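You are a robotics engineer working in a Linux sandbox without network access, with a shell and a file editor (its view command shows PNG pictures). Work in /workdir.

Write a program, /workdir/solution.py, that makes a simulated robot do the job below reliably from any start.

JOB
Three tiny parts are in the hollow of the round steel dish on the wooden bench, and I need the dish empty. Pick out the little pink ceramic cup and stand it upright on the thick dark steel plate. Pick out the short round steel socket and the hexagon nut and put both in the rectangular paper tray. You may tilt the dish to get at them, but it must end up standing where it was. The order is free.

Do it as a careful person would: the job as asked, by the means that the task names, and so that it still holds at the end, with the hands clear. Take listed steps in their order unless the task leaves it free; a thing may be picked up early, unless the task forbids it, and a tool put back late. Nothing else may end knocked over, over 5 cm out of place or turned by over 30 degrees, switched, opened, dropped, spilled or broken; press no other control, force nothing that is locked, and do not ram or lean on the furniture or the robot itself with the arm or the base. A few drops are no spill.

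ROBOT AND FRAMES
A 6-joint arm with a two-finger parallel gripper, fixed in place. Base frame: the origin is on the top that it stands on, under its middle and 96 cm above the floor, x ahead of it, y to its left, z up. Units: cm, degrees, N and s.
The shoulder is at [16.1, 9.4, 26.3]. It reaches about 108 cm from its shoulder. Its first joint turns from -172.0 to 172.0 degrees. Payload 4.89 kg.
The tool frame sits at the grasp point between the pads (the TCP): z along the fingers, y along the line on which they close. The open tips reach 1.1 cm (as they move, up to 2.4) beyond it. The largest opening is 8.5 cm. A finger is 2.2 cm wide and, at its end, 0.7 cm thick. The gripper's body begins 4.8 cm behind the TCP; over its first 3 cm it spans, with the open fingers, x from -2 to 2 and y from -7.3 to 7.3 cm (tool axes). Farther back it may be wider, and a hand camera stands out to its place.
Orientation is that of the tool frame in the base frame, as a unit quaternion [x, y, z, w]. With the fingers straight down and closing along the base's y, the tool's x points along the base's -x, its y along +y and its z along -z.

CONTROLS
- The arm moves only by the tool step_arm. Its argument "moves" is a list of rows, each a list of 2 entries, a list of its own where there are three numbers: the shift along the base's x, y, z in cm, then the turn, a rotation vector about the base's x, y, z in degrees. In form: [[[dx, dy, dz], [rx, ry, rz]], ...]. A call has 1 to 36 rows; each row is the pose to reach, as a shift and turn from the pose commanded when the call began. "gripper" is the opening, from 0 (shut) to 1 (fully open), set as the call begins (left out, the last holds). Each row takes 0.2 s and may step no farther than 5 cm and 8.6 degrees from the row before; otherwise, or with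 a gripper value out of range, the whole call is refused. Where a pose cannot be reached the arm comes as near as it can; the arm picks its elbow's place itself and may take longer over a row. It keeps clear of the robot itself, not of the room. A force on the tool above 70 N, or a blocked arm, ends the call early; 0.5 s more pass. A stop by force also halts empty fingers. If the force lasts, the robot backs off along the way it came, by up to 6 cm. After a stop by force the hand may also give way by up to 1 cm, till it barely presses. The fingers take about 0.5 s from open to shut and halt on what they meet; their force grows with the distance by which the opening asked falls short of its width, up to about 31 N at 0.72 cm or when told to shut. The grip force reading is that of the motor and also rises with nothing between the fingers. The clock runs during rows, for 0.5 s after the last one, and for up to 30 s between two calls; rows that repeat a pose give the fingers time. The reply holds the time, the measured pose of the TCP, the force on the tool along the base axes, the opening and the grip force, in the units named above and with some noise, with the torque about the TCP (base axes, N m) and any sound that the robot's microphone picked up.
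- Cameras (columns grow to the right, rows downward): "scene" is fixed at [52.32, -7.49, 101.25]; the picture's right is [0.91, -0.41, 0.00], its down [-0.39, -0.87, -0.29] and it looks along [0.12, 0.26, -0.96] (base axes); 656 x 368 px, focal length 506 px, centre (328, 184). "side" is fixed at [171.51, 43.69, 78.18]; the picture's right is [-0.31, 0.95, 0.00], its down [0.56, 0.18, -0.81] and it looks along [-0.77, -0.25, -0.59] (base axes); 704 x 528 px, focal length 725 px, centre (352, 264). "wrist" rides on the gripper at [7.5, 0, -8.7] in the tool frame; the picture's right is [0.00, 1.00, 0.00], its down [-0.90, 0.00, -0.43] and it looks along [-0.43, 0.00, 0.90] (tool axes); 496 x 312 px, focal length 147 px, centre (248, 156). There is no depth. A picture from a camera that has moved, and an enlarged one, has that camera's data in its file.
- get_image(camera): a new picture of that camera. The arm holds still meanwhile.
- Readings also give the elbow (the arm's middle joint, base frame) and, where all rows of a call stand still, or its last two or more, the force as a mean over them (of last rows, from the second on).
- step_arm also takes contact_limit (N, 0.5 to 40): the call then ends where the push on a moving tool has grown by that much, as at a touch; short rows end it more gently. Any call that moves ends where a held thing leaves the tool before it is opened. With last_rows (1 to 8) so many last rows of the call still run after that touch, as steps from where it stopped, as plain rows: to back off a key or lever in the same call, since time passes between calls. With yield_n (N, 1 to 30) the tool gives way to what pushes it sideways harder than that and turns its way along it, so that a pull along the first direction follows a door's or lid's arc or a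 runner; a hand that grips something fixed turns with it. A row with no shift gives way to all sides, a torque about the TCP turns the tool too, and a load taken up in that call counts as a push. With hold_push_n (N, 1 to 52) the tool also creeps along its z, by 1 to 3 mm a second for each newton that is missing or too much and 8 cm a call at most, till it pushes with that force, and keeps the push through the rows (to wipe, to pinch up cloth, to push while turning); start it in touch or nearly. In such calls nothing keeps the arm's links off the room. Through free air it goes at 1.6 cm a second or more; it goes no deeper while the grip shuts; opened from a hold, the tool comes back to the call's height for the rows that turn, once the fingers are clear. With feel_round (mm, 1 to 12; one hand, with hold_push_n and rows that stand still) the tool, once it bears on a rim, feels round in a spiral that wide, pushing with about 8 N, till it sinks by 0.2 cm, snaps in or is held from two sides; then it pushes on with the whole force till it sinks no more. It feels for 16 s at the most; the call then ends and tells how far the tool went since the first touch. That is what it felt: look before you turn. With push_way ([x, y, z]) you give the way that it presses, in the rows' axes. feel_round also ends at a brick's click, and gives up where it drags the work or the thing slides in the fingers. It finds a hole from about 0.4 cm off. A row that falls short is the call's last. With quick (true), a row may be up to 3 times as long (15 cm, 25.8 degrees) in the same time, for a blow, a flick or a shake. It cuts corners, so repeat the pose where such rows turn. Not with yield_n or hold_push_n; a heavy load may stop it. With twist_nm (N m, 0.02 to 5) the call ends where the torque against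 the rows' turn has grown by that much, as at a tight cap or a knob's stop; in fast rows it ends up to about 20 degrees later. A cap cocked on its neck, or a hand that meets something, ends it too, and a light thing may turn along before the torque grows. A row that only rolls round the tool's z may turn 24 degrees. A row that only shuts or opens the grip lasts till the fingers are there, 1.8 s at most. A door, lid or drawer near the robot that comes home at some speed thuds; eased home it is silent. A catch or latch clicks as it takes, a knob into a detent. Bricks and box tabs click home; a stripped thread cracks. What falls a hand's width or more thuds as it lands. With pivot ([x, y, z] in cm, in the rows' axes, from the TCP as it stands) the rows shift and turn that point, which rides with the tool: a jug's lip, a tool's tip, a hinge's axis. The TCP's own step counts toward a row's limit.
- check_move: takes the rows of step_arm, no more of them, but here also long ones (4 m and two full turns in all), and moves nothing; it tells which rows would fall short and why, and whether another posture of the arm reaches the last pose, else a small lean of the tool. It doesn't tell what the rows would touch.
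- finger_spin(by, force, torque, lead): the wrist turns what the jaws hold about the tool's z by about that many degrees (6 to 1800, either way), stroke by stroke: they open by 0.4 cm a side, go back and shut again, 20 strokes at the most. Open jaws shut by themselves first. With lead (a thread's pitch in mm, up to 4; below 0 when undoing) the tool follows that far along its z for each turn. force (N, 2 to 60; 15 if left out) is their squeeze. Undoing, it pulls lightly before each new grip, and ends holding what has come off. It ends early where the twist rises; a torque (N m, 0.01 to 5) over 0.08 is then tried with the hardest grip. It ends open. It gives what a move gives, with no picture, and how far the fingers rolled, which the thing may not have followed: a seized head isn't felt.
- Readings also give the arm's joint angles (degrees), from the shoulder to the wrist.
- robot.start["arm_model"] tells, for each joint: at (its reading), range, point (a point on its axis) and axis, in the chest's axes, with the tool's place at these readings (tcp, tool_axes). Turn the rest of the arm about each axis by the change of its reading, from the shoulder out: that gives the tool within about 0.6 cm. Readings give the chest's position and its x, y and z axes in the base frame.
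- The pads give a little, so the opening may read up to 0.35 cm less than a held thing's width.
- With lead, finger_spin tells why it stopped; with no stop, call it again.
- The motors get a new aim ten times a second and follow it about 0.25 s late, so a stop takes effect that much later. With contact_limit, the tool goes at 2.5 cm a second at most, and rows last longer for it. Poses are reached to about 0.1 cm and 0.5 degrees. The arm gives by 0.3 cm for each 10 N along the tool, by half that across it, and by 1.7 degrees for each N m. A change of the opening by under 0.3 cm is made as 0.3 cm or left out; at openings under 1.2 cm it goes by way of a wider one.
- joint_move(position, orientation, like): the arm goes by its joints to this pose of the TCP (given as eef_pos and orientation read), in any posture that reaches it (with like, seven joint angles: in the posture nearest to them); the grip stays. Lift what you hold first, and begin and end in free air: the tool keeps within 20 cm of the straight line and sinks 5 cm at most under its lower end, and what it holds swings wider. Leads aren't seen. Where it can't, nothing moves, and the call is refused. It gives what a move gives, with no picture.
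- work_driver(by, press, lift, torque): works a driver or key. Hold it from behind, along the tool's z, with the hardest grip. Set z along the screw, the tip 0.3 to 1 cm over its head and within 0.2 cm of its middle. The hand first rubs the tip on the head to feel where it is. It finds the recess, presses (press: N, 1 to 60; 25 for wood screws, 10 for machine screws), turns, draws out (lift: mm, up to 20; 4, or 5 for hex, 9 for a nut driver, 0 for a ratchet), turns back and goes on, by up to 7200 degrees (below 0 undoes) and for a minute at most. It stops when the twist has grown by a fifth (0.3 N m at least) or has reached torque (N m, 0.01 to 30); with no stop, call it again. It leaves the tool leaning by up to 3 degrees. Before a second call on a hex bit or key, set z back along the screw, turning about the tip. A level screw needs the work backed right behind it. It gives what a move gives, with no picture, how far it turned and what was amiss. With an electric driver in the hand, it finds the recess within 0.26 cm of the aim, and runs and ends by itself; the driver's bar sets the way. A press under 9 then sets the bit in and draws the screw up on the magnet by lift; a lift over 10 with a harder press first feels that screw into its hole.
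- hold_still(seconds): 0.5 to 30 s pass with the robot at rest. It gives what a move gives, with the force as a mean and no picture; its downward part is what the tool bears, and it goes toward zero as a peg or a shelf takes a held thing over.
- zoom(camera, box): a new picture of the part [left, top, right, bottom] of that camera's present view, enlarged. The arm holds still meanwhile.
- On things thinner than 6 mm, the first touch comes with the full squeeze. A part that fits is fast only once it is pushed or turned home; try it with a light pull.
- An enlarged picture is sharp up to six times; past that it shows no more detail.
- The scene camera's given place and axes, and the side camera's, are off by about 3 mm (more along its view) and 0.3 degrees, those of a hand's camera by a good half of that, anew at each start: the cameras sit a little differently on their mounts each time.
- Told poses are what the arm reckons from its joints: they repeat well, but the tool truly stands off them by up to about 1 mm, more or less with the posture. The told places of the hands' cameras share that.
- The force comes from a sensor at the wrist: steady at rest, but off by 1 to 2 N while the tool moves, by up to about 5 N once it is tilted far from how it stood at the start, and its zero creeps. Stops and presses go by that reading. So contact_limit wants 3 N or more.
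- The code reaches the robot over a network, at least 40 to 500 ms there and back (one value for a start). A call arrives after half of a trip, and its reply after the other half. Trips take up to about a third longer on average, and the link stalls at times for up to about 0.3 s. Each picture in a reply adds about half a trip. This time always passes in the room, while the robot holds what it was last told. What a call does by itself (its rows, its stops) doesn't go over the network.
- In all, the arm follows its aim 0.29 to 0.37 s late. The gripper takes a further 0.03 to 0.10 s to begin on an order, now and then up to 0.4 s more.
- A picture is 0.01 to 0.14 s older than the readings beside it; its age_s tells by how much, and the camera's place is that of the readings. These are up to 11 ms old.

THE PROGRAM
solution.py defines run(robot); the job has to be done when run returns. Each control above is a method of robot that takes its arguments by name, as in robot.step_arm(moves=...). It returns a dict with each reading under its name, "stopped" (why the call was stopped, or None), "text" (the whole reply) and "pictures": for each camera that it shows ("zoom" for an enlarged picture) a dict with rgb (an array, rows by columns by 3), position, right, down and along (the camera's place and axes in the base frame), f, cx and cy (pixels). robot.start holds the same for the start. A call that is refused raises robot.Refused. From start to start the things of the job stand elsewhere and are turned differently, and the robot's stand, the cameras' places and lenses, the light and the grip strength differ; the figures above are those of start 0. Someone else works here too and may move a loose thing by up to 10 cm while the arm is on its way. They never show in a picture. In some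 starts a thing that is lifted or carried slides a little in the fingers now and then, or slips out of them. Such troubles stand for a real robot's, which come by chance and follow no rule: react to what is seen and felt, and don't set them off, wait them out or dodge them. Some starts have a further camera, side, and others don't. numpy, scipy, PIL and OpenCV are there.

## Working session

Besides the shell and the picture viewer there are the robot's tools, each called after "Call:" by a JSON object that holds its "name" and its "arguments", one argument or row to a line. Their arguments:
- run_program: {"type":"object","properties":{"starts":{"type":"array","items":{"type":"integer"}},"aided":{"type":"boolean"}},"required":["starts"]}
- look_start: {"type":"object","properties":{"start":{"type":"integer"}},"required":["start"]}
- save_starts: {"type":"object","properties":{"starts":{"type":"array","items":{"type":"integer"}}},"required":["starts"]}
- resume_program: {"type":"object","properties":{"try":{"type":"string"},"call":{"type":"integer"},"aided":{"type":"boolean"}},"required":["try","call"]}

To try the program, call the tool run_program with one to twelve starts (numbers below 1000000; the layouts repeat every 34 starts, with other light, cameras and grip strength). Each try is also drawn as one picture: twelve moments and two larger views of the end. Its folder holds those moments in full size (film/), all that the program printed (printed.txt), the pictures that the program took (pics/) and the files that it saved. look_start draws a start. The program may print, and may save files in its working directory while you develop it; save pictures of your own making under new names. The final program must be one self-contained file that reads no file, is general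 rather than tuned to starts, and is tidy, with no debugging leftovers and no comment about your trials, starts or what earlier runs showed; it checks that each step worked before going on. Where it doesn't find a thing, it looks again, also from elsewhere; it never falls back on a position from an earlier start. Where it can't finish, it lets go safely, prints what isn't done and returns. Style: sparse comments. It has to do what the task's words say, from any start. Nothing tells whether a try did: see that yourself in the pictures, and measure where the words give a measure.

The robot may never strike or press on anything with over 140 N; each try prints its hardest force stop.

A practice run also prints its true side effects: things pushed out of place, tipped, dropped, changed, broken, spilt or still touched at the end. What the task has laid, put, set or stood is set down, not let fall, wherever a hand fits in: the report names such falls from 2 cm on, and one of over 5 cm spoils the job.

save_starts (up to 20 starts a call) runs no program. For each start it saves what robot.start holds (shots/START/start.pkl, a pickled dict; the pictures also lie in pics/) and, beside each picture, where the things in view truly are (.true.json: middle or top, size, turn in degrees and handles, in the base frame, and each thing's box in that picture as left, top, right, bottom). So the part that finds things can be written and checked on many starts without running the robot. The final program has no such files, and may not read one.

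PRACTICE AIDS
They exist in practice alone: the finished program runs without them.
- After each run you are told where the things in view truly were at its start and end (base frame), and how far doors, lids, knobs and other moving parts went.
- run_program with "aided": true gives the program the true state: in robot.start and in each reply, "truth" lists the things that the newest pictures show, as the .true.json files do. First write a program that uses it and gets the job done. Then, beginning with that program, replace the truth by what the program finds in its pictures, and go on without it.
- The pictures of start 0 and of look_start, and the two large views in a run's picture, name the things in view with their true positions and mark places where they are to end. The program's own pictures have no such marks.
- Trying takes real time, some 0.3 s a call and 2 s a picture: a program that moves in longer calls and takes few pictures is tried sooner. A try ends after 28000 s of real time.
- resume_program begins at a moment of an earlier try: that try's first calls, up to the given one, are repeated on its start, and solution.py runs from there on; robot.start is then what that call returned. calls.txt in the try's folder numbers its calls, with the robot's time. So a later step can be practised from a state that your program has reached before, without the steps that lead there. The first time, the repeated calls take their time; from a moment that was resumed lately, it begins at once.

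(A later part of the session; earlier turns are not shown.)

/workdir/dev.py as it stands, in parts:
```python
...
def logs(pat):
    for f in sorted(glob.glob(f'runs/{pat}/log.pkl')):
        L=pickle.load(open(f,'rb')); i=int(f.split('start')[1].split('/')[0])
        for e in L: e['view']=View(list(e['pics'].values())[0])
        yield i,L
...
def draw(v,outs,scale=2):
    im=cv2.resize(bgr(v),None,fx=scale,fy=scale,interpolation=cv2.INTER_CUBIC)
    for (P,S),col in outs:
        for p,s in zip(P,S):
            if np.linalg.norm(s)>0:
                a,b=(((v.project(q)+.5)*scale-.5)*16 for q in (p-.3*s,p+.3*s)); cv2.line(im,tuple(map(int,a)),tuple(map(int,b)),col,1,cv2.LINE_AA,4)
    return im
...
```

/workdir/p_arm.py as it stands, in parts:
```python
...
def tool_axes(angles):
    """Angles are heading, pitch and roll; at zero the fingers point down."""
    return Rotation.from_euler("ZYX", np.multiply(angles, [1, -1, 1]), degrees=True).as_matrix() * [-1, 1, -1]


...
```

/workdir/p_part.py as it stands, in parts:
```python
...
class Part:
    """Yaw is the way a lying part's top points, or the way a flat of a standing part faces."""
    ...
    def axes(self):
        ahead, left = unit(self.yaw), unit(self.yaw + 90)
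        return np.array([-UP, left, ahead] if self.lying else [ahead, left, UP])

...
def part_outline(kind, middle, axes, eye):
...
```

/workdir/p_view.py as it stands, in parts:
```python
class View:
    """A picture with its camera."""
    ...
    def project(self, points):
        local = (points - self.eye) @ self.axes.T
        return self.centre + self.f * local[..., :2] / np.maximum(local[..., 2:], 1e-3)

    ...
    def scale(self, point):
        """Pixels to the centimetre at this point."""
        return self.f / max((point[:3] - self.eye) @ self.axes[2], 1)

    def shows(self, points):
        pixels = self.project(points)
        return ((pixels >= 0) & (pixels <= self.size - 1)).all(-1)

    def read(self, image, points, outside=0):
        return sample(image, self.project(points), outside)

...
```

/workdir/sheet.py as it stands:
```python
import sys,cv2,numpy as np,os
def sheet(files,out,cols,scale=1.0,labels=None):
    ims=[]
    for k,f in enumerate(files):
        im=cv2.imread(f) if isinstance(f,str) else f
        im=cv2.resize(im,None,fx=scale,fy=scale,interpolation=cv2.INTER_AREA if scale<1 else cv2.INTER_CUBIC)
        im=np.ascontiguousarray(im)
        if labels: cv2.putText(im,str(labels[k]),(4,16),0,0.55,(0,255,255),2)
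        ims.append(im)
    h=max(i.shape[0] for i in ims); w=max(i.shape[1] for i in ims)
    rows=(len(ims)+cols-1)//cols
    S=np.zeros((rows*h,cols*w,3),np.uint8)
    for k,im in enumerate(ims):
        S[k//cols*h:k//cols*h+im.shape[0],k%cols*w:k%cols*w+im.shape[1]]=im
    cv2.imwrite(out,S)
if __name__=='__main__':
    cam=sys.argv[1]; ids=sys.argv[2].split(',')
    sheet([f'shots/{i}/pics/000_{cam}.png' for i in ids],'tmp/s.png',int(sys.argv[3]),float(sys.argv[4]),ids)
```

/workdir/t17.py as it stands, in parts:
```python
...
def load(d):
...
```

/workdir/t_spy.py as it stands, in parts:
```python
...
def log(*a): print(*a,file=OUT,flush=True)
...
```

```bash
cd /workdir && sed -n 285,370p p_job.py; cat t_spy.py; cat dev.py; cat t40.py; cat tr.sh; ls runs runs/024* | head -80
```

```text
                views.append(self.look(dish, height=33))
                self.calibrate(views[-1])
                close = self.look_round(dish, 12, 2, height=28)
                score, dish = best(fit_holder("dish", close, dish + [0, 0, dz, 0], True) for dz in (-3, -1.5, 0, 1.5))
                if score > HOLDER_FOUND:
                    bench.z, bench.holders["dish"] = dish[2], dish
                    return views
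            if turn is not None:
                out = self.arm.azimuth(centre) + turn
                self.go(np.r_[self.arm.hub + 55 * unit(out) + 30 * UP, out, 15, 0], 3.5)
                views += [self.scene(), self.picture()]
        raise Trouble("the dish was not found")

    def calibrate(self, view):
        score, error = lens_error(view, self.arm.pose[:3], self.arm.rotation)
        if score > 0.4:
            self.lens_error += error
            view.eye += self.arm.rotation @ error

    def find(self, kind, views):
        """Find a holder and confirm it from above; the views taken on the way are added to those given."""
        bench, dish = self.bench, self.bench.holders["dish"]
        for turn in (0, 180, 90, None):
            score, place = best(find_holder(kind, [view], dish, 75, [bench.z], bench.holders) for view in views)
            if score > HOLDER_FOUND:
                views += [self.look(place, height=35, back=14), self.scene()]
                score, place = fit_holder(kind, views[-2:-1], place)
                if score > HOLDER_FOUND:
                    bench.holders[kind] = place
                    return
            if turn is not None:
                views += [self.look(dish[:3] + 15 * unit(self.arm.azimuth(dish) + turn), height=38), self.scene()]
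        raise Trouble(f"the {kind} was not found")

    def survey(self):
        views = self.find_dish()
        for kind in ("tray", "plate"):
            self.map_bench(views)
            self.find(kind, views)
        score, jug = self.map_bench(views)
        if score < JUG_FOUND:
            with suppress(Unreachable):
                self.map_bench(views + [self.look(jug, height=38, back=8)])

    def track(self, kind, views):
        """Find a holder again near where it was; returns how far it is from there."""
        bench, old = self.bench, self.bench.holders[kind]
        fits = [fit_holder(kind, views, guess) for guess in (old, find_holder(kind, views, old, 12, [bench.z])[1])]
        score, place = best((score - 0.01 * flat_distance(old, place), place) for score, place in fits)
        if score < HOLDER_SEEN:
            return np.inf
        turn = wrap(place[3] - old[3], 180)
        if flat_distance(old, place) > 1:
            for part in (bench.parts[k] for k in bench.kinds_in(kind)):
                part.foot = place[:3] + Rotation.from_euler("z", turn, degrees=True).apply(part.foot - old[:3])
        bench.holders[kind] = place
        return flat_distance(old, place) + 0.05 * abs(turn)

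    def refind(self, kind):
        """Like track, but from above, and failing that all over the bench."""
        moved = self.track(kind, [self.look(self.bench.holders[kind], height=28)])
        if moved == np.inf:
            self.find(kind, [self.scene(), self.picture()])
        return moved

    def inspect(self, holder, kinds, strictness=1.0):
        """Look into a holder from two stands, and from a third if a part that should be there isn't seen."""
        bench, expected = self.bench, self.bench.kinds_in(holder)
        views = [self.look(bench.holders[holder], 10.5)]
        if self.track(holder, views) > 3:
            self.refind(holder)
            views = [self.look(bench.holders[holder], 10.5)]
        for _ in range(2):
            views.append(self.look(bench.holders[holder], 10.5, views))
            self.track(holder, views[-2:])
            place = bench.holders[holder]
            feet = grid(place[:3] + FLOORS[holder] * UP, 9, 0.3).reshape(-1, 3)
            feet = feet[beyond(holder, feet, place) < (-0.3 if holder == "plate" else -1.5)]
            found = bench.identify(views, {*kinds, *expected}, feet, strictness * PART_FOUND[holder])
            if all(kind in found for kind in expected):
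                break
        bench.parts = {kind: part for kind, part in bench.parts.items() if kind not in expected} | found
        return found

    def scan(self, kind, centre, strictness):
        """Look for a part on the open bench: widely first, then closely at whatever is new."""


import pickle,sys,time,traceback
LOG=[];OUT=open('trace.txt','w')
NAME={'cup':'ceramic nozzle','socket':'socket','nut':'nut'}
def log(*a): print(*a,file=OUT,flush=True)
def both(*a): log(*a); print(*a)
class Spy:
    def __init__(s,r): s.r=r; s.start=r.start; s.Refused=r.Refused; s.T={t['name']:t for t in r.start.get('truth',[])}; s.rel=None; s.job=None; s.n=0; s.rng=np.random.default_rng(int(r.start['pictures']['scene']['rgb'].sum()))
    def __getattr__(s,n):
        def f(**kw):
            fr=sys._getframe(1); tag=[]
            while fr and fr.f_code.co_name not in ('work','transfer'): tag.append(fr.f_code.co_name); fr=fr.f_back
            tag='/'.join(t for t in tag[::-1] if t not in ('g','go','reach','move','rest','picture')); held=s.job.hold and NAME[s.job.hold.kind]
            r=None
            if n=='step_arm' and held and DROP.get(s.job.hold.kind) and tag.startswith('put/approach') and len(kw['moves'])>4:
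                DROP[s.job.hold.kind]-=1; M=kw['moves']; k=int(s.rng.integers(1,len(M)-1)); both('DROP',held,k,len(M))
                s.r.step_arm(moves=M[:k]); p0,r0=np.array(M[k-1][0]),Rotation.from_rotvec(M[k-1][1],degrees=True)
                s.r.step_arm(moves=[[(np.array(m[0])-p0).tolist(),(Rotation.from_rotvec(m[1],degrees=True)*r0.inv()).as_rotvec(degrees=True).tolist()] for m in M[k:k+3]],gripper=(s.job.hold.width+.5)/8.5)
                r=s.r.step_arm(moves=[[[0,0,0],[0,0,0]]]*6,gripper=0); r['stopped']='dropped'
            if r is None: r=getattr(s.r,n)(**kw)
            s.n+=1
            if n=='check_move':
                if 'fall short' in r['text']: log('  check_move short',tag,r['text'][:150].replace('\n',' '))
                return r
            for t in r.get('truth',[]):
                o=s.T.get(t['name'])
                if o and 'size' in t and t['name']!=held and np.linalg.norm(np.array(o['centre'])-t['centre'])>.4:
                    m=f"MOVED {t['name']} {o['centre']} -> {t['centre']} tilt {t['tilt']} in {tag} tcp {r.get('eef_pos')}"; log(m); print(m[:120])
                s.T[t['name']]=t
            if n=='step_arm':
                rel=None
                if held and held in s.T:
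                    rel=Rotation.from_quat(r['orientation']).inv().apply(np.array(s.T[held]['centre'])-r['eef_pos']).round(2)
                    if s.rel is not None and 'grip' not in tag and np.linalg.norm(rel-s.rel)>.35: both('SLIDE',held,tag,s.rel,rel,'at',s.T[held]['centre'],'tilt',s.T[held]['tilt'],'w',r['grip_width'])
                s.rel=rel
                extra=[l for l in r['text'].split('\n')[11:] if 'chest' not in l and 'joints allow' not in l and 'stopped' not in l]
                ang=(Rotation.from_matrix(Rotation.from_quat(r['orientation']).as_matrix()*[-1,1,-1]).as_euler('ZYX',degrees=True)*[1,-1,1]).round()
                log(s.n,r['time'],tag,r['eef_pos'],ang,r['force'],r['grip_width'],(r['stopped'] or '')[:90],extra or '',rel if rel is not None else '',s.T[held]['tilt'] if held in s.T else '')
                if any(w in r['text'] for w in ('blocked','leant','thud')): print('!!',tag,r['stopped'],extra)
            if r.get('pictures'):
                log(s.n,'pic',len(LOG),tag); LOG.append(dict(tag=tag,pics=r['pictures'],truth=dict(s.T),pose=s.job.arm.pose,width=s.job.arm.width,err=s.job.lens_error,hold=s.job.hold and dict(vars(s.job.hold)),z=s.job.bench.z))
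            return r
        return f
def _short(r):
    if isinstance(r,Part): return f'{r.kind}({r.score:.2f} {r.foot.round(2)} y{r.yaw:.0f} {"L" if r.lying else "U"})'
    if isinstance(r,dict): return {k:_short(v) for k,v in r.items()}
    if isinstance(r,(tuple,list)): return [_short(v) for v in r]
    if isinstance(r,np.ndarray): return r.round(2).tolist()
    return round(float(r),2) if isinstance(r,(float,np.floating)) else r if isinstance(r,(str,bool,type(None))) else '.'
def _logged(f,name,only=None):
    def g(*a,**k):
        t=time.process_time(); r=f(*a,**k)
        if not only or sys._getframe(1).f_code.co_name in only: log('   >',name,[x for x in a if isinstance(x,str)] or '',_short(r),'%.1fs'%(time.process_time()-t))
        return r
    return g
Bench.new_spots=_logged(Bench.new_spots,'new_spots')
for _n in ('find_jug','lens_error','find_bench','candidates'): globals()[_n]=_logged(globals()[_n],_n)
fit_part=_logged(fit_part,'fit_part',('close_in',)); best=_logged(best,'best',('track','find_dish','find','measure_hold')); fit_holder=_logged(fit_holder,'fit_holder',('find',))
for _n in ('track','inspect','approach','measure_hold','scan'): setattr(Job,_n,_logged(getattr(Job,_n),_n))
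_init=Job.__init__
def _init2(self,robot): robot.job=self; _init(self,robot)
Job.__init__=_init2
_run=run
def run(robot):
    try: _run(Spy(robot))
    except Exception: print(traceback.format_exc()[-900:])
    finally: pickle.dump(LOG,open('log.pkl','wb')); OUT.close()
import pickle,glob,json,os,time
import numpy as np
for f in ('p_arm.py','p_view.py','p_find.py','p_part.py','p_job.py'):
    if os.path.exists(f): exec(compile(open(f).read(),f,'exec'))
from sheet import sheet
NZ='ceramic nozzle'; PL='thick steel plate'; TR='paper tray'; DI='steel parts dish'
def shot(i):
    s=pickle.load(open(f'shots/{i}/start.pkl','rb'));T={}
    for f in glob.glob(f'shots/{i}/pics/*.true.json'):
        for t in json.load(open(f))['things']: T[t['name']]=t
    y=T['nut']['yaw']; z0=round(T['nut']['foot_top_z'][0]-1.4,1)
    d=np.array(T[NZ]['centre'])+3*unit(y)-2*unit(y+90)
    tr=dict(dish=np.r_[d[:2],z0,0],plate=np.r_[T[PL]['centre'][:2],z0,T[PL]['yaw']],tray=np.r_[T[TR]['centre'][:2],z0,T[TR]['yaw']])
    return s,T,tr
def logs(pat):
    for f in sorted(glob.glob(f'runs/{pat}/log.pkl')):
        L=pickle.load(open(f,'rb')); i=int(f.split('start')[1].split('/')[0])
        for e in L: e['view']=View(list(e['pics'].values())[0])
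        yield i,L
def bgr(v): return np.ascontiguousarray(v.rgb[...,::-1]).clip(0,255).astype(np.uint8)
def gray(a): return cv2.cvtColor((np.clip(a,0,1)*255).astype(np.uint8),cv2.COLOR_GRAY2BGR)

NAME={'cup':NZ,'socket':'socket','nut':'nut'}
def clogs(pat):
    for i,L in logs(pat):
        e=L[0]; sc,err=lens_error(e['view'],e['pose'][:3],tool_axes(e['pose'][3:]))
        for e in L:
            if 'scene' not in e['pics'] and e['tag']!='end': e['view'].eye+=tool_axes(e['pose'][3:])@err
        yield i,L
def draw(v,outs,scale=2):
    im=cv2.resize(bgr(v),None,fx=scale,fy=scale,interpolation=cv2.INTER_CUBIC)
    for (P,S),col in outs:
        for p,s in zip(P,S):
            if np.linalg.norm(s)>0:
                a,b=(((v.project(q)+.5)*scale-.5)*16 for q in (p-.3*s,p+.3*s)); cv2.line(im,tuple(map(int,a)),tuple(map(int,b)),col,1,cv2.LINE_AA,4)
    return im
from PIL import Image
def scene0(d):
    j=json.load(open(d+'/pics/000_scene.json')); j['rgb']=np.array(Image.open(d+'/pics/000_scene.png').convert('RGB')); return j
def jugtruth(T):
    y=T['nut']['yaw']; d=np.array(T[NZ]['centre'])+3*unit(y)-2*unit(y+90); return d+35*unit(y)-4.4*unit(y+90)
exec(open('dev.py').read())
ims=[]
for i,L in logs('023_start351'):
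    p=Part('cup',np.array([96.75,22.6,-7.85]),0,False); n=0
    for k,e in enumerate(L):
        v=e['view']; v.eye+=tool_axes(e['pose'][3:])@e['err']; c=p.middle
        if 'scan' in e['tag'] and v.scale(c)>25 and np.abs(v.project(c)/v.size-.5).max()<.35 and n<6:
            n+=1; q=fit_part([v],p); core=q.middle+CORE*[1,1,2.3]
            print(k,e['pose'].round(),q.foot.round(2),round(q.score,2),v.read(v.pink,core).mean().round(2),v.support(part_outline('cup',q.middle,q.axes,v.eye),.04).round(2))
            im=draw(v,[(part_outline('cup',p.middle,p.axes,v.eye),(0,255,0))],2); u=((v.project(c)+.5)*2).astype(int); h=int(2*3.2*v.scale(c))
            im=np.pad(im,((h,h),(h,h),(0,0)))[u[1]:u[1]+2*h,u[0]:u[0]+2*h]; ims.append(cv2.resize(im,(400,400)))
cv2.imwrite('tmp/a.png',np.vstack([np.hstack(ims[:3]),np.hstack(ims[3:])]))
#!/bin/bash
# tr.sh run N : condensed trace after first DROP/slip
grep -A${3:-400} -m1 "${4:-DROP}" runs/$1/trace.txt | grep -v "look\|> best\|> track\|approach  \[\|let_go\|candidates\|pic [0-9]" | sed 's/stopped in row \([0-9]*\): the force on the tool changed.*po /TOUCH\1 /; s/  */ /g' | cut -c1-190 | head -${2:-40}
runs:
003_start0
004_start1
005_start10
005_start14
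005_start18
005_start2
005_start6
005_start9
006_start14
007_start1
007_start11
007_start12
007_start14
007_start18
007_start29
007_start3
007_start30
007_start4
007_start5
007_start7
007_start8
008_start0
008_start3
009_start10
009_start12
009_start13
009_start14
009_start15
009_start16
009_start17
009_start18
009_start19
009_start23
009_start3
009_start5
010_start14
010_start17
010_start20
010_start21
010_start22
010_start24
010_start25
010_start26
011_start1
011_start2
011_start28
011_start31
011_start32
011_start4
011_start6
011_start7
011_start8
011_start9
012_start34
012_start36
012_start37
012_start39
012_start44
012_start46
012_start48
012_start52
017_start125
017_start132
017_start146
017_start182
017_start184
017_start199
017_start214
017_start227
017_start233
017_start44
017_start48
017_start52
018_start103
018_start104
018_start106
018_start108
018_start111
018_start115
```

```bash
cd /workdir && cat t39.py; cat t37.py; du -sh runs; df -h . | tail -1; python - <<'E'
import pickle
L=pickle.load(open('runs/024_start354/log.pkl','rb'))
print(L[-1]['truth']['socket'])
E
```

```text
import sys
exec(open('dev.py').read())
G=pickle.load(open('tmp/lying.pkl','rb'))
OLD=([(-2.3, 0.87), (0.35, 0.87), (2.3, 0.6)], (0.34, 0.34)); NEW=([(-2.3,.86),(.5,.86),(1.35,.68),(2.3,.57)],(.63,.34))
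def both(vs,foot,y=None):
    if y is None: y=max((likeness(vs,'cup',p.middle,p.axes,.16),y) for y in range(0,360,10) for p in [Part('cup',foot,y,True)])[1]
    return [fit_part(vs,Part('cup',foot,y+d,True)) for d in (0,180)]
last=None
for g in G:
    V=[View(p) for p in g['views']]; foot=g['c']-[0,0,.9]; foot[2]=g['z']+min((0,.4,1.2,1.4),key=lambda h:abs(g['z']+h-foot[2]))
    out=''
    if 'close_in' in g['tag']:
        if last is None or last[0]!=g['i']: continue
        for S in (OLD,NEW):
            SHAPES['cup']=S
            for v in V: a,b=both([v],foot,last[1]); out+=f' {a.score:.2f}/{b.score:.2f}'
            out+=' |'
    else:
        SHAPES['cup']=NEW; a,b=sorted(both(V,foot),key=lambda p:-p.score); last=(g['i'],a.yaw); out=f'new {a.score:.2f}/{b.score:.2f}'
        SHAPES['cup']=OLD; a,b=both(V,foot,a.yaw); out+=f' old {a.score:.2f}/{b.score:.2f}'
    print(g['i'][1],g['tag'][-12:],len(V),out)
# collect lying-cup view groups
exec(open('dev.py').read())
G=[]
for pat in ('01[2-9]_*','02*'):
  for i,L in logs(pat):
    k=0
    while k<len(L):
        e=L[k]; t=e['truth'].get(NZ)
        if t and 80<t['tilt']<100 and not e['hold'] and ('zoom' in e['pics']) and ('look' in e['tag'] or 'close_in' in e['tag']):
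            v=e['view']; c=np.array(t['centre'])
            v.eye+=tool_axes(e['pose'][3:])@e['err']
            if v.shows(c) and v.scale(c)>12 and v.read(v.pink,c+CORE*.5).mean()>.3:
                if not G or G[-1]['i']!=(pat,i) or G[-1]['k']!=k-1 or G[-1]['tag']!=e['tag'] or len(G[-1]['views'])==3 or np.linalg.norm(G[-1]['c']-c)>.3: G.append(dict(i=(pat,i),tag=e['tag'],c=c,views=[],z=e['z']))
                G[-1]['k']=k; v.fields={}; G[-1]['views'].append(dict(rgb=v.rgb.astype(np.uint8),position=v.eye,right=v.axes[0],down=v.axes[1],along=v.axes[2],f=v.f,cx=v.centre[0]+.5,cy=v.centre[1]+.5))
        k+=1
pickle.dump(G,open('tmp/lying.pkl','wb')); print(len(G),sum('close_in' in g['tag'] for g in G))
6.7G	runs
/dev/vda        252G  8.6G   73G  11% /
{'name': 'socket', 'centre': [29.0, 1.1, 1.2], 'size': [1.9, 1.8, 2.8], 'yaw': -180.0, 'tilt': 90, 'foot_top_z': [-0.1, 2.6]}
```

```bash
cd /workdir && grep -n "socket(" runs/024_start360/trace.txt | cut -c1-260 | head -60; grep -n "MOVED socket\|SLIDE" runs/024_start360/trace.txt | cut -c1-220 | head -30
```

```text
46:   > candidates ['socket'] ['socket(0.31 [82.63 19.93 -6.4 ] y28 U)', 'socket(0.16 [77.7  17.06 -6.4 ] y50 U)', 'socket(0.17 [81.44 19.99 -6.4 ] y116 L)', 'socket(0.15 [77.64 16.35 -6.4 ] y80 L)'] 1.3s
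49:   > inspect ['dish'] {'cup': 'cup(0.47 [76.75 21.96 -6.4 ] y0 U)', 'nut': 'nut(0.40 [77.72 17.01 -6.4 ] y34 U)', 'socket': 'socket(0.31 [82.63 19.93 -6.4 ] y28 U)'} 8.7s
79:   > candidates ['socket'] ['socket(0.30 [82.62 19.93 -6.4 ] y27 U)', 'socket(0.15 [77.65 17.06 -6.4 ] y45 U)', 'socket(0.13 [77.64 16.38 -6.4 ] y79 L)', 'socket(0.18 [83.01 20.6  -6.4 ] y114 L)'] 1.5s
82:   > inspect ['dish'] {'cup': 'cup(0.47 [79.84 21.7  -6.4 ] y0 U)', 'nut': 'nut(0.36 [77.7  17.02 -6.4 ] y29 U)', 'socket': 'socket(0.30 [82.62 19.93 -6.4 ] y27 U)'} 7.7s
133:   > candidates ['socket'] ['socket(0.30 [82.63 19.93 -6.4 ] y27 U)', 'socket(0.16 [77.67 17.06 -6.4 ] y62 U)', 'socket(0.18 [81.55 20.14 -6.4 ] y111 L)', 'socket(0.15 [77.56 17.36 -6.4 ] y93 L)'] 1.2s
135:   > inspect ['dish'] {'nut': 'nut(0.37 [77.72 17.02 -6.4 ] y25 U)', 'socket': 'socket(0.30 [82.63 19.93 -6.4 ] y27 U)'} 4.5s
141:   > fit_part  socket(0.48 [82.58 19.92 -6.4 ] y27 U) 0.1s
144:   > fit_part  socket(0.43 [82.47 19.86 -6.4 ] y28 U) 0.1s
159:   > candidates ['socket'] ['socket(0.14 [77.7  17.05 -6.4 ] y57 U)', 'socket(0.12 [83.31 18.55 -6.4 ] y29 U)', 'socket(0.41 [84.07 19.23 -6.4 ] y31 L)', 'socket(0.22 [85.05 17.17 -6.4 ] y120 L)'] 1.4s
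161:   > inspect ['dish'] {'socket': 'socket(0.41 [84.07 19.23 -6.4 ] y31 L)', 'nut': 'nut(0.38 [77.71 17.   -6.4 ] y31 U)'} 5.7s
167:   > fit_part  socket(0.27 [84.04 19.09 -6.4 ] y28 L) 0.1s
170:   > fit_part  socket(0.18 [83.9  18.99 -6.4 ] y27 L) 0.1s
192:   > candidates ['socket'] ['socket(0.03 [41.98 32.39 -7.4 ] y-1 U)', 'socket(0.02 [44.34 23.46 -7.4 ] y50 U)', 'socket(0.05 [44.97 23.38 -7.4 ] y20 L)', 'socket(0.05 [43.23 31.7  -7.4 ] y19 L)'] 1.6s
213:   > candidates ['socket'] ['socket(0.10 [53.37 26.06 -7.8 ] y33 U)', 'socket(0.07 [54.29 24.45 -7.8 ] y38 U)', 'socket(0.20 [54.   26.03 -7.8 ] y10 L)', 'socket(0.12 [53.65 24.36 -7.8 ] y161 L)'] 1.6s
223:   > candidates ['socket'] ['socket(0.14 [63.92 32.16 -7.8 ] y28 U)', 'socket(0.06 [62.47 32.65 -7.8 ] y58 U)', 'socket(0.14 [63.59 31.7  -7.8 ] y90 L)', 'socket(0.11 [63.62 32.9  -7.8 ] y88 L)'] 1.5s
233:   > candidates ['socket'] ['socket(0.12 [76.   31.97 -7.8 ] y24 U)', 'socket(0.05 [75.35 30.57 -7.8 ] y34 U)', 'socket(0.12 [76.3  32.44 -7.8 ] y57 L)', 'socket(0.10 [76.04 31.04 -7.8 ] y107 L)'] 1.1s
243:   > candidates ['socket'] ['socket(0.13 [53.21 26.14 -7.8 ] y63 U)', 'socket(0.08 [52.01 30.91 -7.8 ] y-0 U)', 'socket(0.28 [53.88 25.83 -7.8 ] y13 L)', 'socket(0.13 [52.87 31.23 -7.8 ] y16 L)'] 1.4s
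244:   > scan ['socket'] {'socket': 'socket(0.28 [53.88 25.83 -7.8 ] y13 L)'} 20.4s
250:   > fit_part  socket(0.19 [53.92 25.5  -7.8 ] y17 L) 0.2s
253:   > fit_part  socket(0.17 [54.43 25.62 -7.8 ] y15 L) 0.1s
327:   > candidates ['socket'] ['socket(0.10 [53.35 26.01 -7.8 ] y38 U)', 'socket(0.07 [54.31 24.43 -7.8 ] y37 U)', 'socket(0.19 [54.06 25.99 -7.8 ] y12 L)', 'socket(0.11 [52.71 26.54 -7.8 ] y118 L)'] 1.5s
337:   > candidates ['socket'] ['socket(0.03 [63.95 26.39 -7.8 ] y27 U)', 'socket(0.01 [65.24 25.42 -7.8 ] y17 U)', 'socket(0.02 [64.65 25.32 -7.8 ] y76 L)', 'socket(0.01 [64.71 27.12 -7.8 ] y106 L)'] 1.5s
347:   > candidates ['socket'] ['socket(0.13 [64.   31.99 -7.8 ] y-21 U)', 'socket(0.06 [63.55 30.61 -7.8 ] y27 U)', 'socket(0.12 [64.05 32.47 -7.8 ] y80 L)', 'socket(0.09 [63.94 31.01 -7.8 ] y89 L)'] 1.0s
357:   > candidates ['socket'] ['socket(0.13 [75.89 32.15 -7.8 ] y31 U)', 'socket(0.06 [74.35 32.5  -7.8 ] y60 U)', 'socket(0.12 [76.36 31.93 -7.8 ] y157 L)', 'socket(0.06 [75.33 33.15 -7.8 ] y104 L)'] 1.3s
367:   > candidates ['socket'] ['socket(0.13 [54.1  25.78 -7.8 ] y5 U)', 'socket(0.08 [54.59 24.2  -7.8 ] y69 U)', 'socket(0.24 [54.4  25.42 -7.8 ] y28 L)', 'socket(0.11 [52.82 27.09 -7.8 ] y117 L)'] 1.2s
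368:   > scan ['socket'] {'socket': 'socket(0.24 [54.4  25.42 -7.8 ] y28 L)'} 21.2s
374:   > fit_part  socket(0.45 [53.64 25.4  -7.8 ] y20 L) 0.1s
397:   > candidates ['socket'] ['socket(0.10 [53.26 26.13 -7.8 ] y43 U)', 'socket(0.07 [54.29 24.45 -7.8 ] y35 U)', 'socket(0.20 [54.04 25.94 -7.8 ] y11 L)', 'socket(0.12 [52.72 26.55 -7.8 ] y117 L)'] 1.2s
407:   > candidates ['socket'] ['socket(0.03 [63.96 26.36 -7.8 ] y33 U)', 'socket(0.02 [65.45 25.87 -7.8 ] y53 U)', 'socket(0.02 [64.73 25.27 -7.8 ] y77 L)', 'socket(0.02 [65.92 25.71 -7.8 ] y167 L)'] 1.5s
417:   > candidates ['socket'] ['socket(0.14 [64.02 31.98 -7.8 ] y45 U)', 'socket(0.06 [63.54 30.61 -7.8 ] y29 U)', 'socket(0.12 [64.3  32.38 -7.8 ] y63 L)', 'socket(0.09 [63.81 31.05 -7.8 ] y84 L)'] 1.5s
427:   > candidates ['socket'] ['socket(0.04 [39.34 16.57 -7.8 ] y8 U)', 'socket(0.02 [40.8  17.38 -7.8 ] y19 U)', 'socket(0.08 [40.4  16.77 -7.8 ] y-2 L)', 'socket(0.07 [40.4  18.49 -7.8 ] y-1 L)'] 1.5s
437:   > candidates ['socket'] ['socket(0.05 [40.08 12.42 -7.8 ] y39 U)', 'socket(0.04 [40.16 13.48 -7.8 ] y121 U)', 'socket(0.16 [40.32 13.97 -7.8 ] y-8 L)', 'socket(0.14 [40.32 11.42 -7.8 ] y-10 L)'] 1.8s
447:   > candidates ['socket'] ['socket(0.15 [75.92 32.13 -7.8 ] y16 U)', 'socket(0.06 [74.43 32.51 -7.8 ] y2 U)', 'socket(0.13 [76.4  31.92 -7.8 ] y157 L)', 'socket(0.10 [75.64 32.99 -7.8 ] y87 L)'] 1.2s
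457:   > candidates ['socket'] ['socket(0.11 [53.26 26.09 -7.8 ] y42 U)', 'socket(0.09 [53.24 24.07 -7.8 ] y19 U)', 'socket(0.20 [53.99 25.93 -7.8 ] y11 L)', 'socket(0.11 [53.55 24.32 -7.8 ] y161 L)'] 1.0s
469:   > candidates ['socket'] ['socket(0.14 [47.45 28.72 -7.4 ] y-18 U)', 'socket(0.02 [50.56 25.17 -7.4 ] y51 U)', 'socket(0.18 [47.82 28.69 -7.4 ] y131 L)', 'socket(0.06 [48.42 34.14 -7.4 ] y47 L)'] 1.2s
482:   > candidates ['socket'] ['socket(0.04 [78.27 22.96 -6.4 ] y-24 U)', 'socket(0.05 [79.73 14.38 -6.4 ] y37 U)', 'socket(0.06 [79.87 14.29 -6.4 ] y142 L)', 'socket(0.06 [78.91 23.66 -6.4 ] y161 L)'] 1.7s
503:   > candidates ['socket'] ['socket(0.10 [53.16 26.11 -7.8 ] y46 U)', 'socket(0.09 [53.26 24.27 -7.8 ] y10 U)', 'socket(0.24 [53.92 25.88 -7.8 ] y11 L)', 'socket(0.13 [52.5 26.6 -7.8] y127 L)'] 1.5s
504:   > scan ['socket'] {'socket': 'socket(0.24 [53.92 25.88 -7.8 ] y11 L)'} 6.9s
510:   > fit_part  socket(0.19 [54.06 25.75 -7.8 ] y3 L) 0.1s
513:   > fit_part  socket(0.20 [54.14 25.6  -7.8 ] y17 L) 0.1s
550:   > candidates ['socket'] ['socket(0.12 [54.69 24.7  -7.8 ] y13 U)', 'socket(0.06 [53.33 25.67 -7.8 ] y14 U)', 'socket(0.40 [55.59 25.41 -7.8 ] y11 L)', 'socket(0.17 [54.42 25.19 -7.8 ] y7 L)'] 0.9s
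551:   > scan ['socket'] {'socket': 'socket(0.40 [55.59 25.41 -7.8 ] y11 L)'} 6.3s
557:   > fit_part  socket(0.24 [55.33 25.65 -7.8 ] y14 L) 0.1s
560:   > fit_part  socket(0.10 [55.73 25.76 -7.8 ] y25 L) 0.1s
583:   > candidates ['socket'] ['socket(0.09 [54.91 25.32 -7.8 ] y8 U)', 'socket(0.08 [56.11 25.62 -7.8 ] y40 U)', 'socket(0.34 [55.53 25.58 -7.8 ] y14 L)', 'socket(0.18 [54.44 25.17 -7.8 ] y9 L)'] 0.8s
584:   > scan ['socket'] {'socket': 'socket(0.34 [55.53 25.58 -7.8 ] y14 L)'} 5.9s
590:   > fit_part  socket(0.21 [55.34 25.44 -7.8 ] y13 L) 0.1s
593:   > fit_part  socket(0.11 [55.71 25.73 -7.8 ] y17 L) 0.1s
625:   > candidates ['socket'] ['socket(0.12 [44.25 27.94 -7.4 ] y4 U)', 'socket(0.11 [47.44 28.7  -7.4 ] y44 U)', 'socket(0.28 [44.04 27.74 -7.4 ] y13 L)', 'socket(0.16 [47.86 28.73 -7.4 ] y131 L)'] 1.2s
627:   > inspect ['tray'] {'nut': 'nut(0.54 [47.85 28.95 -7.4 ] y19 U)', 'socket': 'socket(0.28 [44.04 27.74 -7.4 ] y13 L)'} 5.9s
638:   > candidates ['socket'] ['socket(0.04 [78.03 23.09 -6.4 ] y-12 U)', 'socket(0.07 [85.63 20.17 -6.4 ] y71 U)', 'socket(0.06 [80.09 14.3  -6.4 ] y143 L)', 'socket(0.06 [78.65 23.03 -6.4 ] y150 L)'] 1.7s
664:   > candidates ['socket'] ['socket(0.11 [47.57 28.75 -7.4 ] y49 U)', 'socket(0.12 [44.21 28.05 -7.4 ] y19 U)', 'socket(0.28 [44.06 27.73 -7.4 ] y12 L)', 'socket(0.16 [47.9  28.87 -7.4 ] y144 L)'] 1.0s
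666:   > inspect ['tray'] {'nut': 'nut(0.51 [47.86 28.95 -7.4 ] y19 U)', 'socket': 'socket(0.28 [44.06 27.73 -7.4 ] y12 L)'} 4.9s
65:SLIDE ceramic nozzle put/approach [ 0.04 -0.01  0.72] [6.44 0.65 6.85] at [79.8, 21.7, -4.2] tilt 0 w 0.0
178:SLIDE socket put/approach [-0.43 -0.04  2.81] [ 2.58 -2.68  9.71] at [53.7, 25.4, -7.2] tilt 90 w 0.0
283:SLIDE nut put/approach [-0.02  0.03  2.18] [0.31 0.02 1.8 ] at [47.9, 29.0, 0.9] tilt 0 w 1.61
```

```bash
cd /workdir && cat > t44.py <<'E'
# collect socket view groups (lying and standing)
exec(open('dev.py').read())
G=[]
for pat in ('01[2-9]_*','02*'):
  for i,L in logs(pat):
    k=0
    while k<len(L):
        e=L[k]; t=e['truth'].get('socket')
        if t and 80<t['tilt']<100 and not e['hold'] and ('zoom' in e['pics']) and ('look' in e['tag'] or 'close_in' in e['tag']):
            v=e['view']; c=np.array(t['centre'])
            v.eye+=tool_axes(e['pose'][3:])@e['err']
            if v.shows(c) and v.scale(c)>16 and np.abs(v.project(c)/v.size-.5).max()<.42 and c[2]>e['z']:
                if not G or G[-1]['i']!=(pat,i) or G[-1]['k']!=k-1 or G[-1]['tag']!=e['tag'] or len(G[-1]['views'])==3 or np.linalg.norm(G[-1]['c']-c)>.3: G.append(dict(i=(pat,i),tag=e['tag'],c=c,t=t,views=[],z=e['z']))
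                G[-1]['k']=k; v.fields={}; G[-1]['views'].append(dict(rgb=v.rgb.astype(np.uint8),position=v.eye,right=v.axes[0],down=v.axes[1],along=v.axes[2],f=v.f,cx=v.centre[0]+.5,cy=v.centre[1]+.5))
        k+=1
pickle.dump(G,open('tmp/lsock.pkl','wb')); print(len(G),sum('close_in' in g['tag'] for g in G))
for n,g in enumerate(G): print(n,g['i'],g['tag'][-28:],len(g['views']),g['c'],round(g['c'][2]-g['z'],2),g['t']['yaw'],g['t']['tilt'])
E
OMP_NUM_THREADS=1 python t44.py
```

```text
93 32
0 ('01[2-9]_*', 132) te/scan/scan/look_twice/look 2 [ 20.6 -24.9   0.9] 0.83 -133.0 90
1 ('01[2-9]_*', 146) locate/inspect/look 2 [42.7 -9.2  2.2] 2.13 11.0 90
2 ('01[2-9]_*', 184) te/scan/scan/look_twice/look 2 [ 26.6 -20.9   0.8] 0.79 83.0 90
3 ('01[2-9]_*', 184) te/scan/scan/look_twice/look 2 [ 26.5 -21.1   0.8] 0.79 85.0 90
4 ('01[2-9]_*', 184) locate/inspect/look 2 [ 26.5 -21.1   0.8] 0.79 85.0 90
5 ('01[2-9]_*', 184) te/scan/scan/look_twice/look 2 [ 26.5 -21.1   0.8] 0.79 85.0 90
6 ('01[2-9]_*', 184) locate/inspect/look 2 [ 26.4 -21.4   0.8] 0.79 88.0 90
7 ('01[2-9]_*', 184) te/scan/scan/look_twice/look 2 [ 26.4 -21.4   0.8] 0.79 88.0 90
8 ('01[2-9]_*', 199) locate/inspect/look 1 [28.2  5.7  1.2] 1.12 72.0 90
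9 ('01[2-9]_*', 227) te/scan/scan/look_twice/look 2 [39.1  0.   0.8] 0.71 94.0 90
10 ('01[2-9]_*', 233) te/scan/scan/look_twice/look 2 [36.7 -1.4  0.8] 0.71 -71.0 90
11 ('01[2-9]_*', 103) locate/scan/look_round/look 3 [73.6  7.8 -7.2] 0.8 40.0 90
12 ('01[2-9]_*', 103) locate/scan/look_round/look 3 [77.2 10.1 -7.2] 0.8 -113.0 90
13 ('01[2-9]_*', 104) locate/scan/look_round/look 3 [65.  15.2 -7.2] 0.74 44.0 90
14 ('01[2-9]_*', 104) locate/scan/look_round/look 3 [65.  15.2 -7.2] 0.74 44.0 90
15 ('01[2-9]_*', 115) locate/scan/look_round/look 3 [61.4 15.4 -7.1] 0.85 94.0 90
16 ('01[2-9]_*', 115) locate/scan/look_round/look 3 [61.4 15.4 -7.1] 0.85 94.0 90
17 ('01[2-9]_*', 115) locate/scan/look_round/look 3 [61.4 15.4 -7.1] 0.85 94.0 90
18 ('01[2-9]_*', 132) locate/scan/look_round/look 3 [ 23.5 -24.5   0.8] 0.73 9.0 90
19 ('01[2-9]_*', 132) locate/scan/look_round/look 2 [ 23.5 -24.5   0.8] 0.73 9.0 90
20 ('01[2-9]_*', 132) locate/scan/look_round/look 3 [ 23.5 -24.5   0.8] 0.73 9.0 90
21 ('01[2-9]_*', 132) locate/scan/look_round/look 3 [ 23.5 -24.5   0.8] 0.73 9.0 90
22 ('01[2-9]_*', 132) locate/scan/look_round/look 3 [ 23.5 -24.5   0.8] 0.73 9.0 90
23 ('01[2-9]_*', 184) locate/scan/look_round/look 3 [ 27.3 -21.2   0.8] 0.8 -103.0 90
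24 ('01[2-9]_*', 184) inspect/look 2 [29.1  1.3  1.2] 1.2 -146.0 90
25 ('01[2-9]_*', 184) inspect/look 2 [29.1  1.3  1.2] 1.2 -146.0 90
26 ('01[2-9]_*', 115) locate/scan/look_round/look 3 [74.1 17.4 -7.2] 0.78 96.0 90
27 ('01[2-9]_*', 115) pick/close_in 2 [74.1 17.4 -7.2] 0.78 96.0 90
28 ('01[2-9]_*', 132) locate/scan/look_round/look 3 [ 24.  -24.4   0.8] 0.73 3.0 90
29 ('01[2-9]_*', 132) pick/close_in 1 [ 24.  -24.4   0.8] 0.73 3.0 90
30 ('01[2-9]_*', 132) locate/scan/look_round/look 3 [ 24.  -24.4   0.8] 0.73 3.0 90
31 ('01[2-9]_*', 132) pick/close_in 2 [ 24.  -24.4   0.8] 0.73 3.0 90
32 ('01[2-9]_*', 302) locate/inspect/look 2 [ 28.  -31.3   0.9] 0.85 160.0 90
33 ('01[2-9]_*', 302) locate/scan/look_round/look 3 [ 28.  -31.3   0.9] 0.85 160.0 90
34 ('01[2-9]_*', 302) pick/close_in 2 [ 28.  -31.3   0.9] 0.85 160.0 90
35 ('01[2-9]_*', 304) locate/inspect/look 2 [71.2 -6.4 -7.1] 0.81 2.0 90
36 ('01[2-9]_*', 304) locate/scan/look_round/look 3 [71.2 -6.4 -7.1] 0.81 2.0 90
37 ('01[2-9]_*', 304) pick/close_in 2 [71.2 -6.4 -7.1] 0.81 2.0 90
38 ('01[2-9]_*', 304) locate/scan/look_round/look 3 [71.5 -6.5 -7.1] 0.81 -5.0 90
39 ('01[2-9]_*', 304) pick/close_in 2 [71.5 -6.5 -7.1] 0.81 -5.0 90
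40 ('01[2-9]_*', 307) locate/scan/look_round/look 3 [65.5  8.7 -7.2] 0.8 -39.0 90
41 ('01[2-9]_*', 307) pick/close_in 2 [65.5  8.7 -7.2] 0.8 -39.0 90
42 ('01[2-9]_*', 310) locate/inspect/look 2 [72.4 -5.6 -5.8] 2.14 -20.0 90
43 ('01[2-9]_*', 310) pick/close_in 2 [72.4 -5.6 -5.8] 2.14 -20.0 90
44 ('01[2-9]_*', 310) locate/inspect/look 2 [72.4 -5.6 -5.8] 2.14 -22.0 90
45 ('01[2-9]_*', 310) pick/close_in 2 [72.4 -5.6 -5.8] 2.14 -22.0 90
46 ('02*', 309) locate/inspect/look 2 [70.6 -1.3 -5.8] 2.15 32.0 90
47 ('02*', 309) locate/inspect/look 2 [70.6 -1.3 -5.8] 2.15 32.0 90
48 ('02*', 309) locate/inspect/look 2 [70.6 -1.3 -5.8] 2.15 32.0 90
49 ('02*', 309) pick/close_in 2 [70.6 -1.3 -5.8] 2.15 32.0 90
50 ('02*', 311) locate/scan/look_round/look 3 [81.5 -1.7 -7.2] 0.74 166.0 90
51 ('02*', 311) pick/close_in 2 [81.5 -1.7 -7.2] 0.74 166.0 90
52 ('02*', 311) locate/scan/look_round/look 3 [84.9 -2.5 -7.2] 0.74 169.0 90
53 ('02*', 311) pick/close_in 2 [84.9 -2.5 -7.2] 0.74 169.0 90
54 ('02*', 311) pick/close_in 2 [76.5 -6.2 -7.2] 0.74 107.0 90
55 ('02*', 311) pick/close_in 1 [76.5 -6.2 -7.2] 0.74 107.0 90
56 ('02*', 311) locate/scan/look_round/look 3 [76.5 -6.2 -7.2] 0.74 107.0 90
57 ('02*', 311) pick/close_in 2 [76.5 -6.2 -7.2] 0.74 107.0 90
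58 ('02*', 311) locate/scan/look_round/look 3 [76.5 -6.2 -7.2] 0.74 107.0 90
59 ('02*', 311) pick/close_in 2 [76.5 -6.2 -7.2] 0.74 107.0 90
60 ('02*', 316) locate/inspect/look 2 [41.4 -9.2  2.2] 2.15 -30.0 90
61 ('02*', 316) pick/close_in 2 [41.4 -9.2  2.2] 2.15 -30.0 90
62 ('02*', 317) pick/close_in 2 [89.1 20.7 -5.8] 1.99 -121.0 90
63 ('02*', 317) locate/inspect/look 2 [85.1 18.8 -5.8] 1.99 54.0 90
64 ('02*', 317) pick/close_in 2 [85.1 18.8 -5.8] 1.99 54.0 90
65 ('02*', 320) locate/scan/look_round/look 3 [ 26.6 -16.8   0.8] 0.75 -53.0 90
66 ('02*', 320) pick/close_in 2 [ 26.6 -16.8   0.8] 0.75 -53.0 90
67 ('02*', 344) locate/scan/look_round/look 3 [ 67.7 -16.1  -7.2] 0.66 59.0 90
68 ('02*', 344) pick/close_in 2 [ 67.7 -16.1  -7.2] 0.66 59.0 90
69 ('02*', 353) locate/scan/look_round/look 3 [61.9 15.  -7.2] 0.57 -114.0 90
70 ('02*', 353) pick/close_in 2 [61.9 15.  -7.2] 0.57 -114.0 90
71 ('02*', 353) locate/scan/look_round/look 3 [61.9 15.  -7.2] 0.57 -114.0 90
72 ('02*', 353) pick/close_in 2 [61.9 15.  -7.2] 0.57 -114.0 90
73 ('02*', 353) locate/scan/look_round/look 3 [67.8  9.2 -7.2] 0.57 -160.0 90
74 ('02*', 353) pick/close_in 1 [67.8  9.2 -7.2] 0.57 -160.0 90
75 ('02*', 353) locate/scan/look_round/look 3 [67.8  9.2 -7.2] 0.57 -160.0 90
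76 ('02*', 353) pick/close_in 2 [67.8  9.2 -7.2] 0.57 -160.0 90
77 ('02*', 354) pick/close_in 2 [ 24.2 -29.3   2.2] 2.09 -136.0 90
78 ('02*', 360) pick/close_in 2 [84.2 19.2 -5.8] 2.0 117.0 90
79 ('02*', 360) locate/scan/look_round/look 3 [53.7 25.4 -7.2] 0.6 111.0 90
80 ('02*', 360) locate/scan/look_round/look 3 [53.7 25.4 -7.2] 0.6 111.0 90
81 ('02*', 360) pick/close_in 2 [53.7 25.4 -7.2] 0.6 111.0 90
82 ('02*', 360) locate/scan/look_round/look 3 [53.7 25.4 -7.2] 0.6 111.0 90
83 ('02*', 360) locate/scan/look_round/look 3 [53.7 25.4 -7.2] 0.6 111.0 90
84 ('02*', 360) pick/close_in 1 [53.7 25.4 -7.2] 0.6 111.0 90
85 ('02*', 360) locate/scan/look_round/look 3 [53.7 25.4 -7.2] 0.6 111.0 90
86 ('02*', 360) locate/scan/look_round/look 3 [53.7 25.4 -7.2] 0.6 111.0 90
87 ('02*', 360) locate/scan/look_round/look 3 [53.7 25.4 -7.2] 0.6 111.0 90
88 ('02*', 360) pick/close_in 2 [53.7 25.4 -7.2] 0.6 111.0 90
89 ('02*', 360) locate/scan/look_round/look 3 [55.5 25.7 -7.2] 0.6 103.0 90
90 ('02*', 360) pick/close_in 2 [55.5 25.7 -7.2] 0.6 103.0 90
91 ('02*', 360) locate/scan/look_round/look 3 [55.5 25.7 -7.2] 0.6 103.0 90
92 ('02*', 360) pick/close_in 2 [55.5 25.7 -7.2] 0.6 103.0 90
```

```bash
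cd /workdir && cat > t45.py <<'E'
import sys
exec(open('dev.py').read())
G=pickle.load(open('tmp/lsock.pkl','rb'))
rows=[]
for n in map(int,sys.argv[1:]):
    g=G[n]; V=[View(p) for p in g['views']]; p=Part('socket',g['c']-[0,0,.88],g['t']['yaw']+90,True); ims=[]
    for v in V:
        c=p.middle; s=320/(5*v.scale(c))
        for outs in ([],[(part_outline('socket',p.middle,p.axes,v.eye),(0,255,0))]):
            im=draw(v,outs,s); u=((v.project(c)+.5)*s).astype(int); h=160
            ims.append(np.pad(im,((h,h),(h,h),(0,0)))[u[1]:u[1]+2*h,u[0]:u[0]+2*h])
    ims+=[ims[0]*0]*(6-len(ims)); rows.append(np.hstack(ims))
cv2.imwrite('tmp/a.png',np.vstack(rows))
E
python t45.py 79 81 89 92
```

```text
(no output)
```

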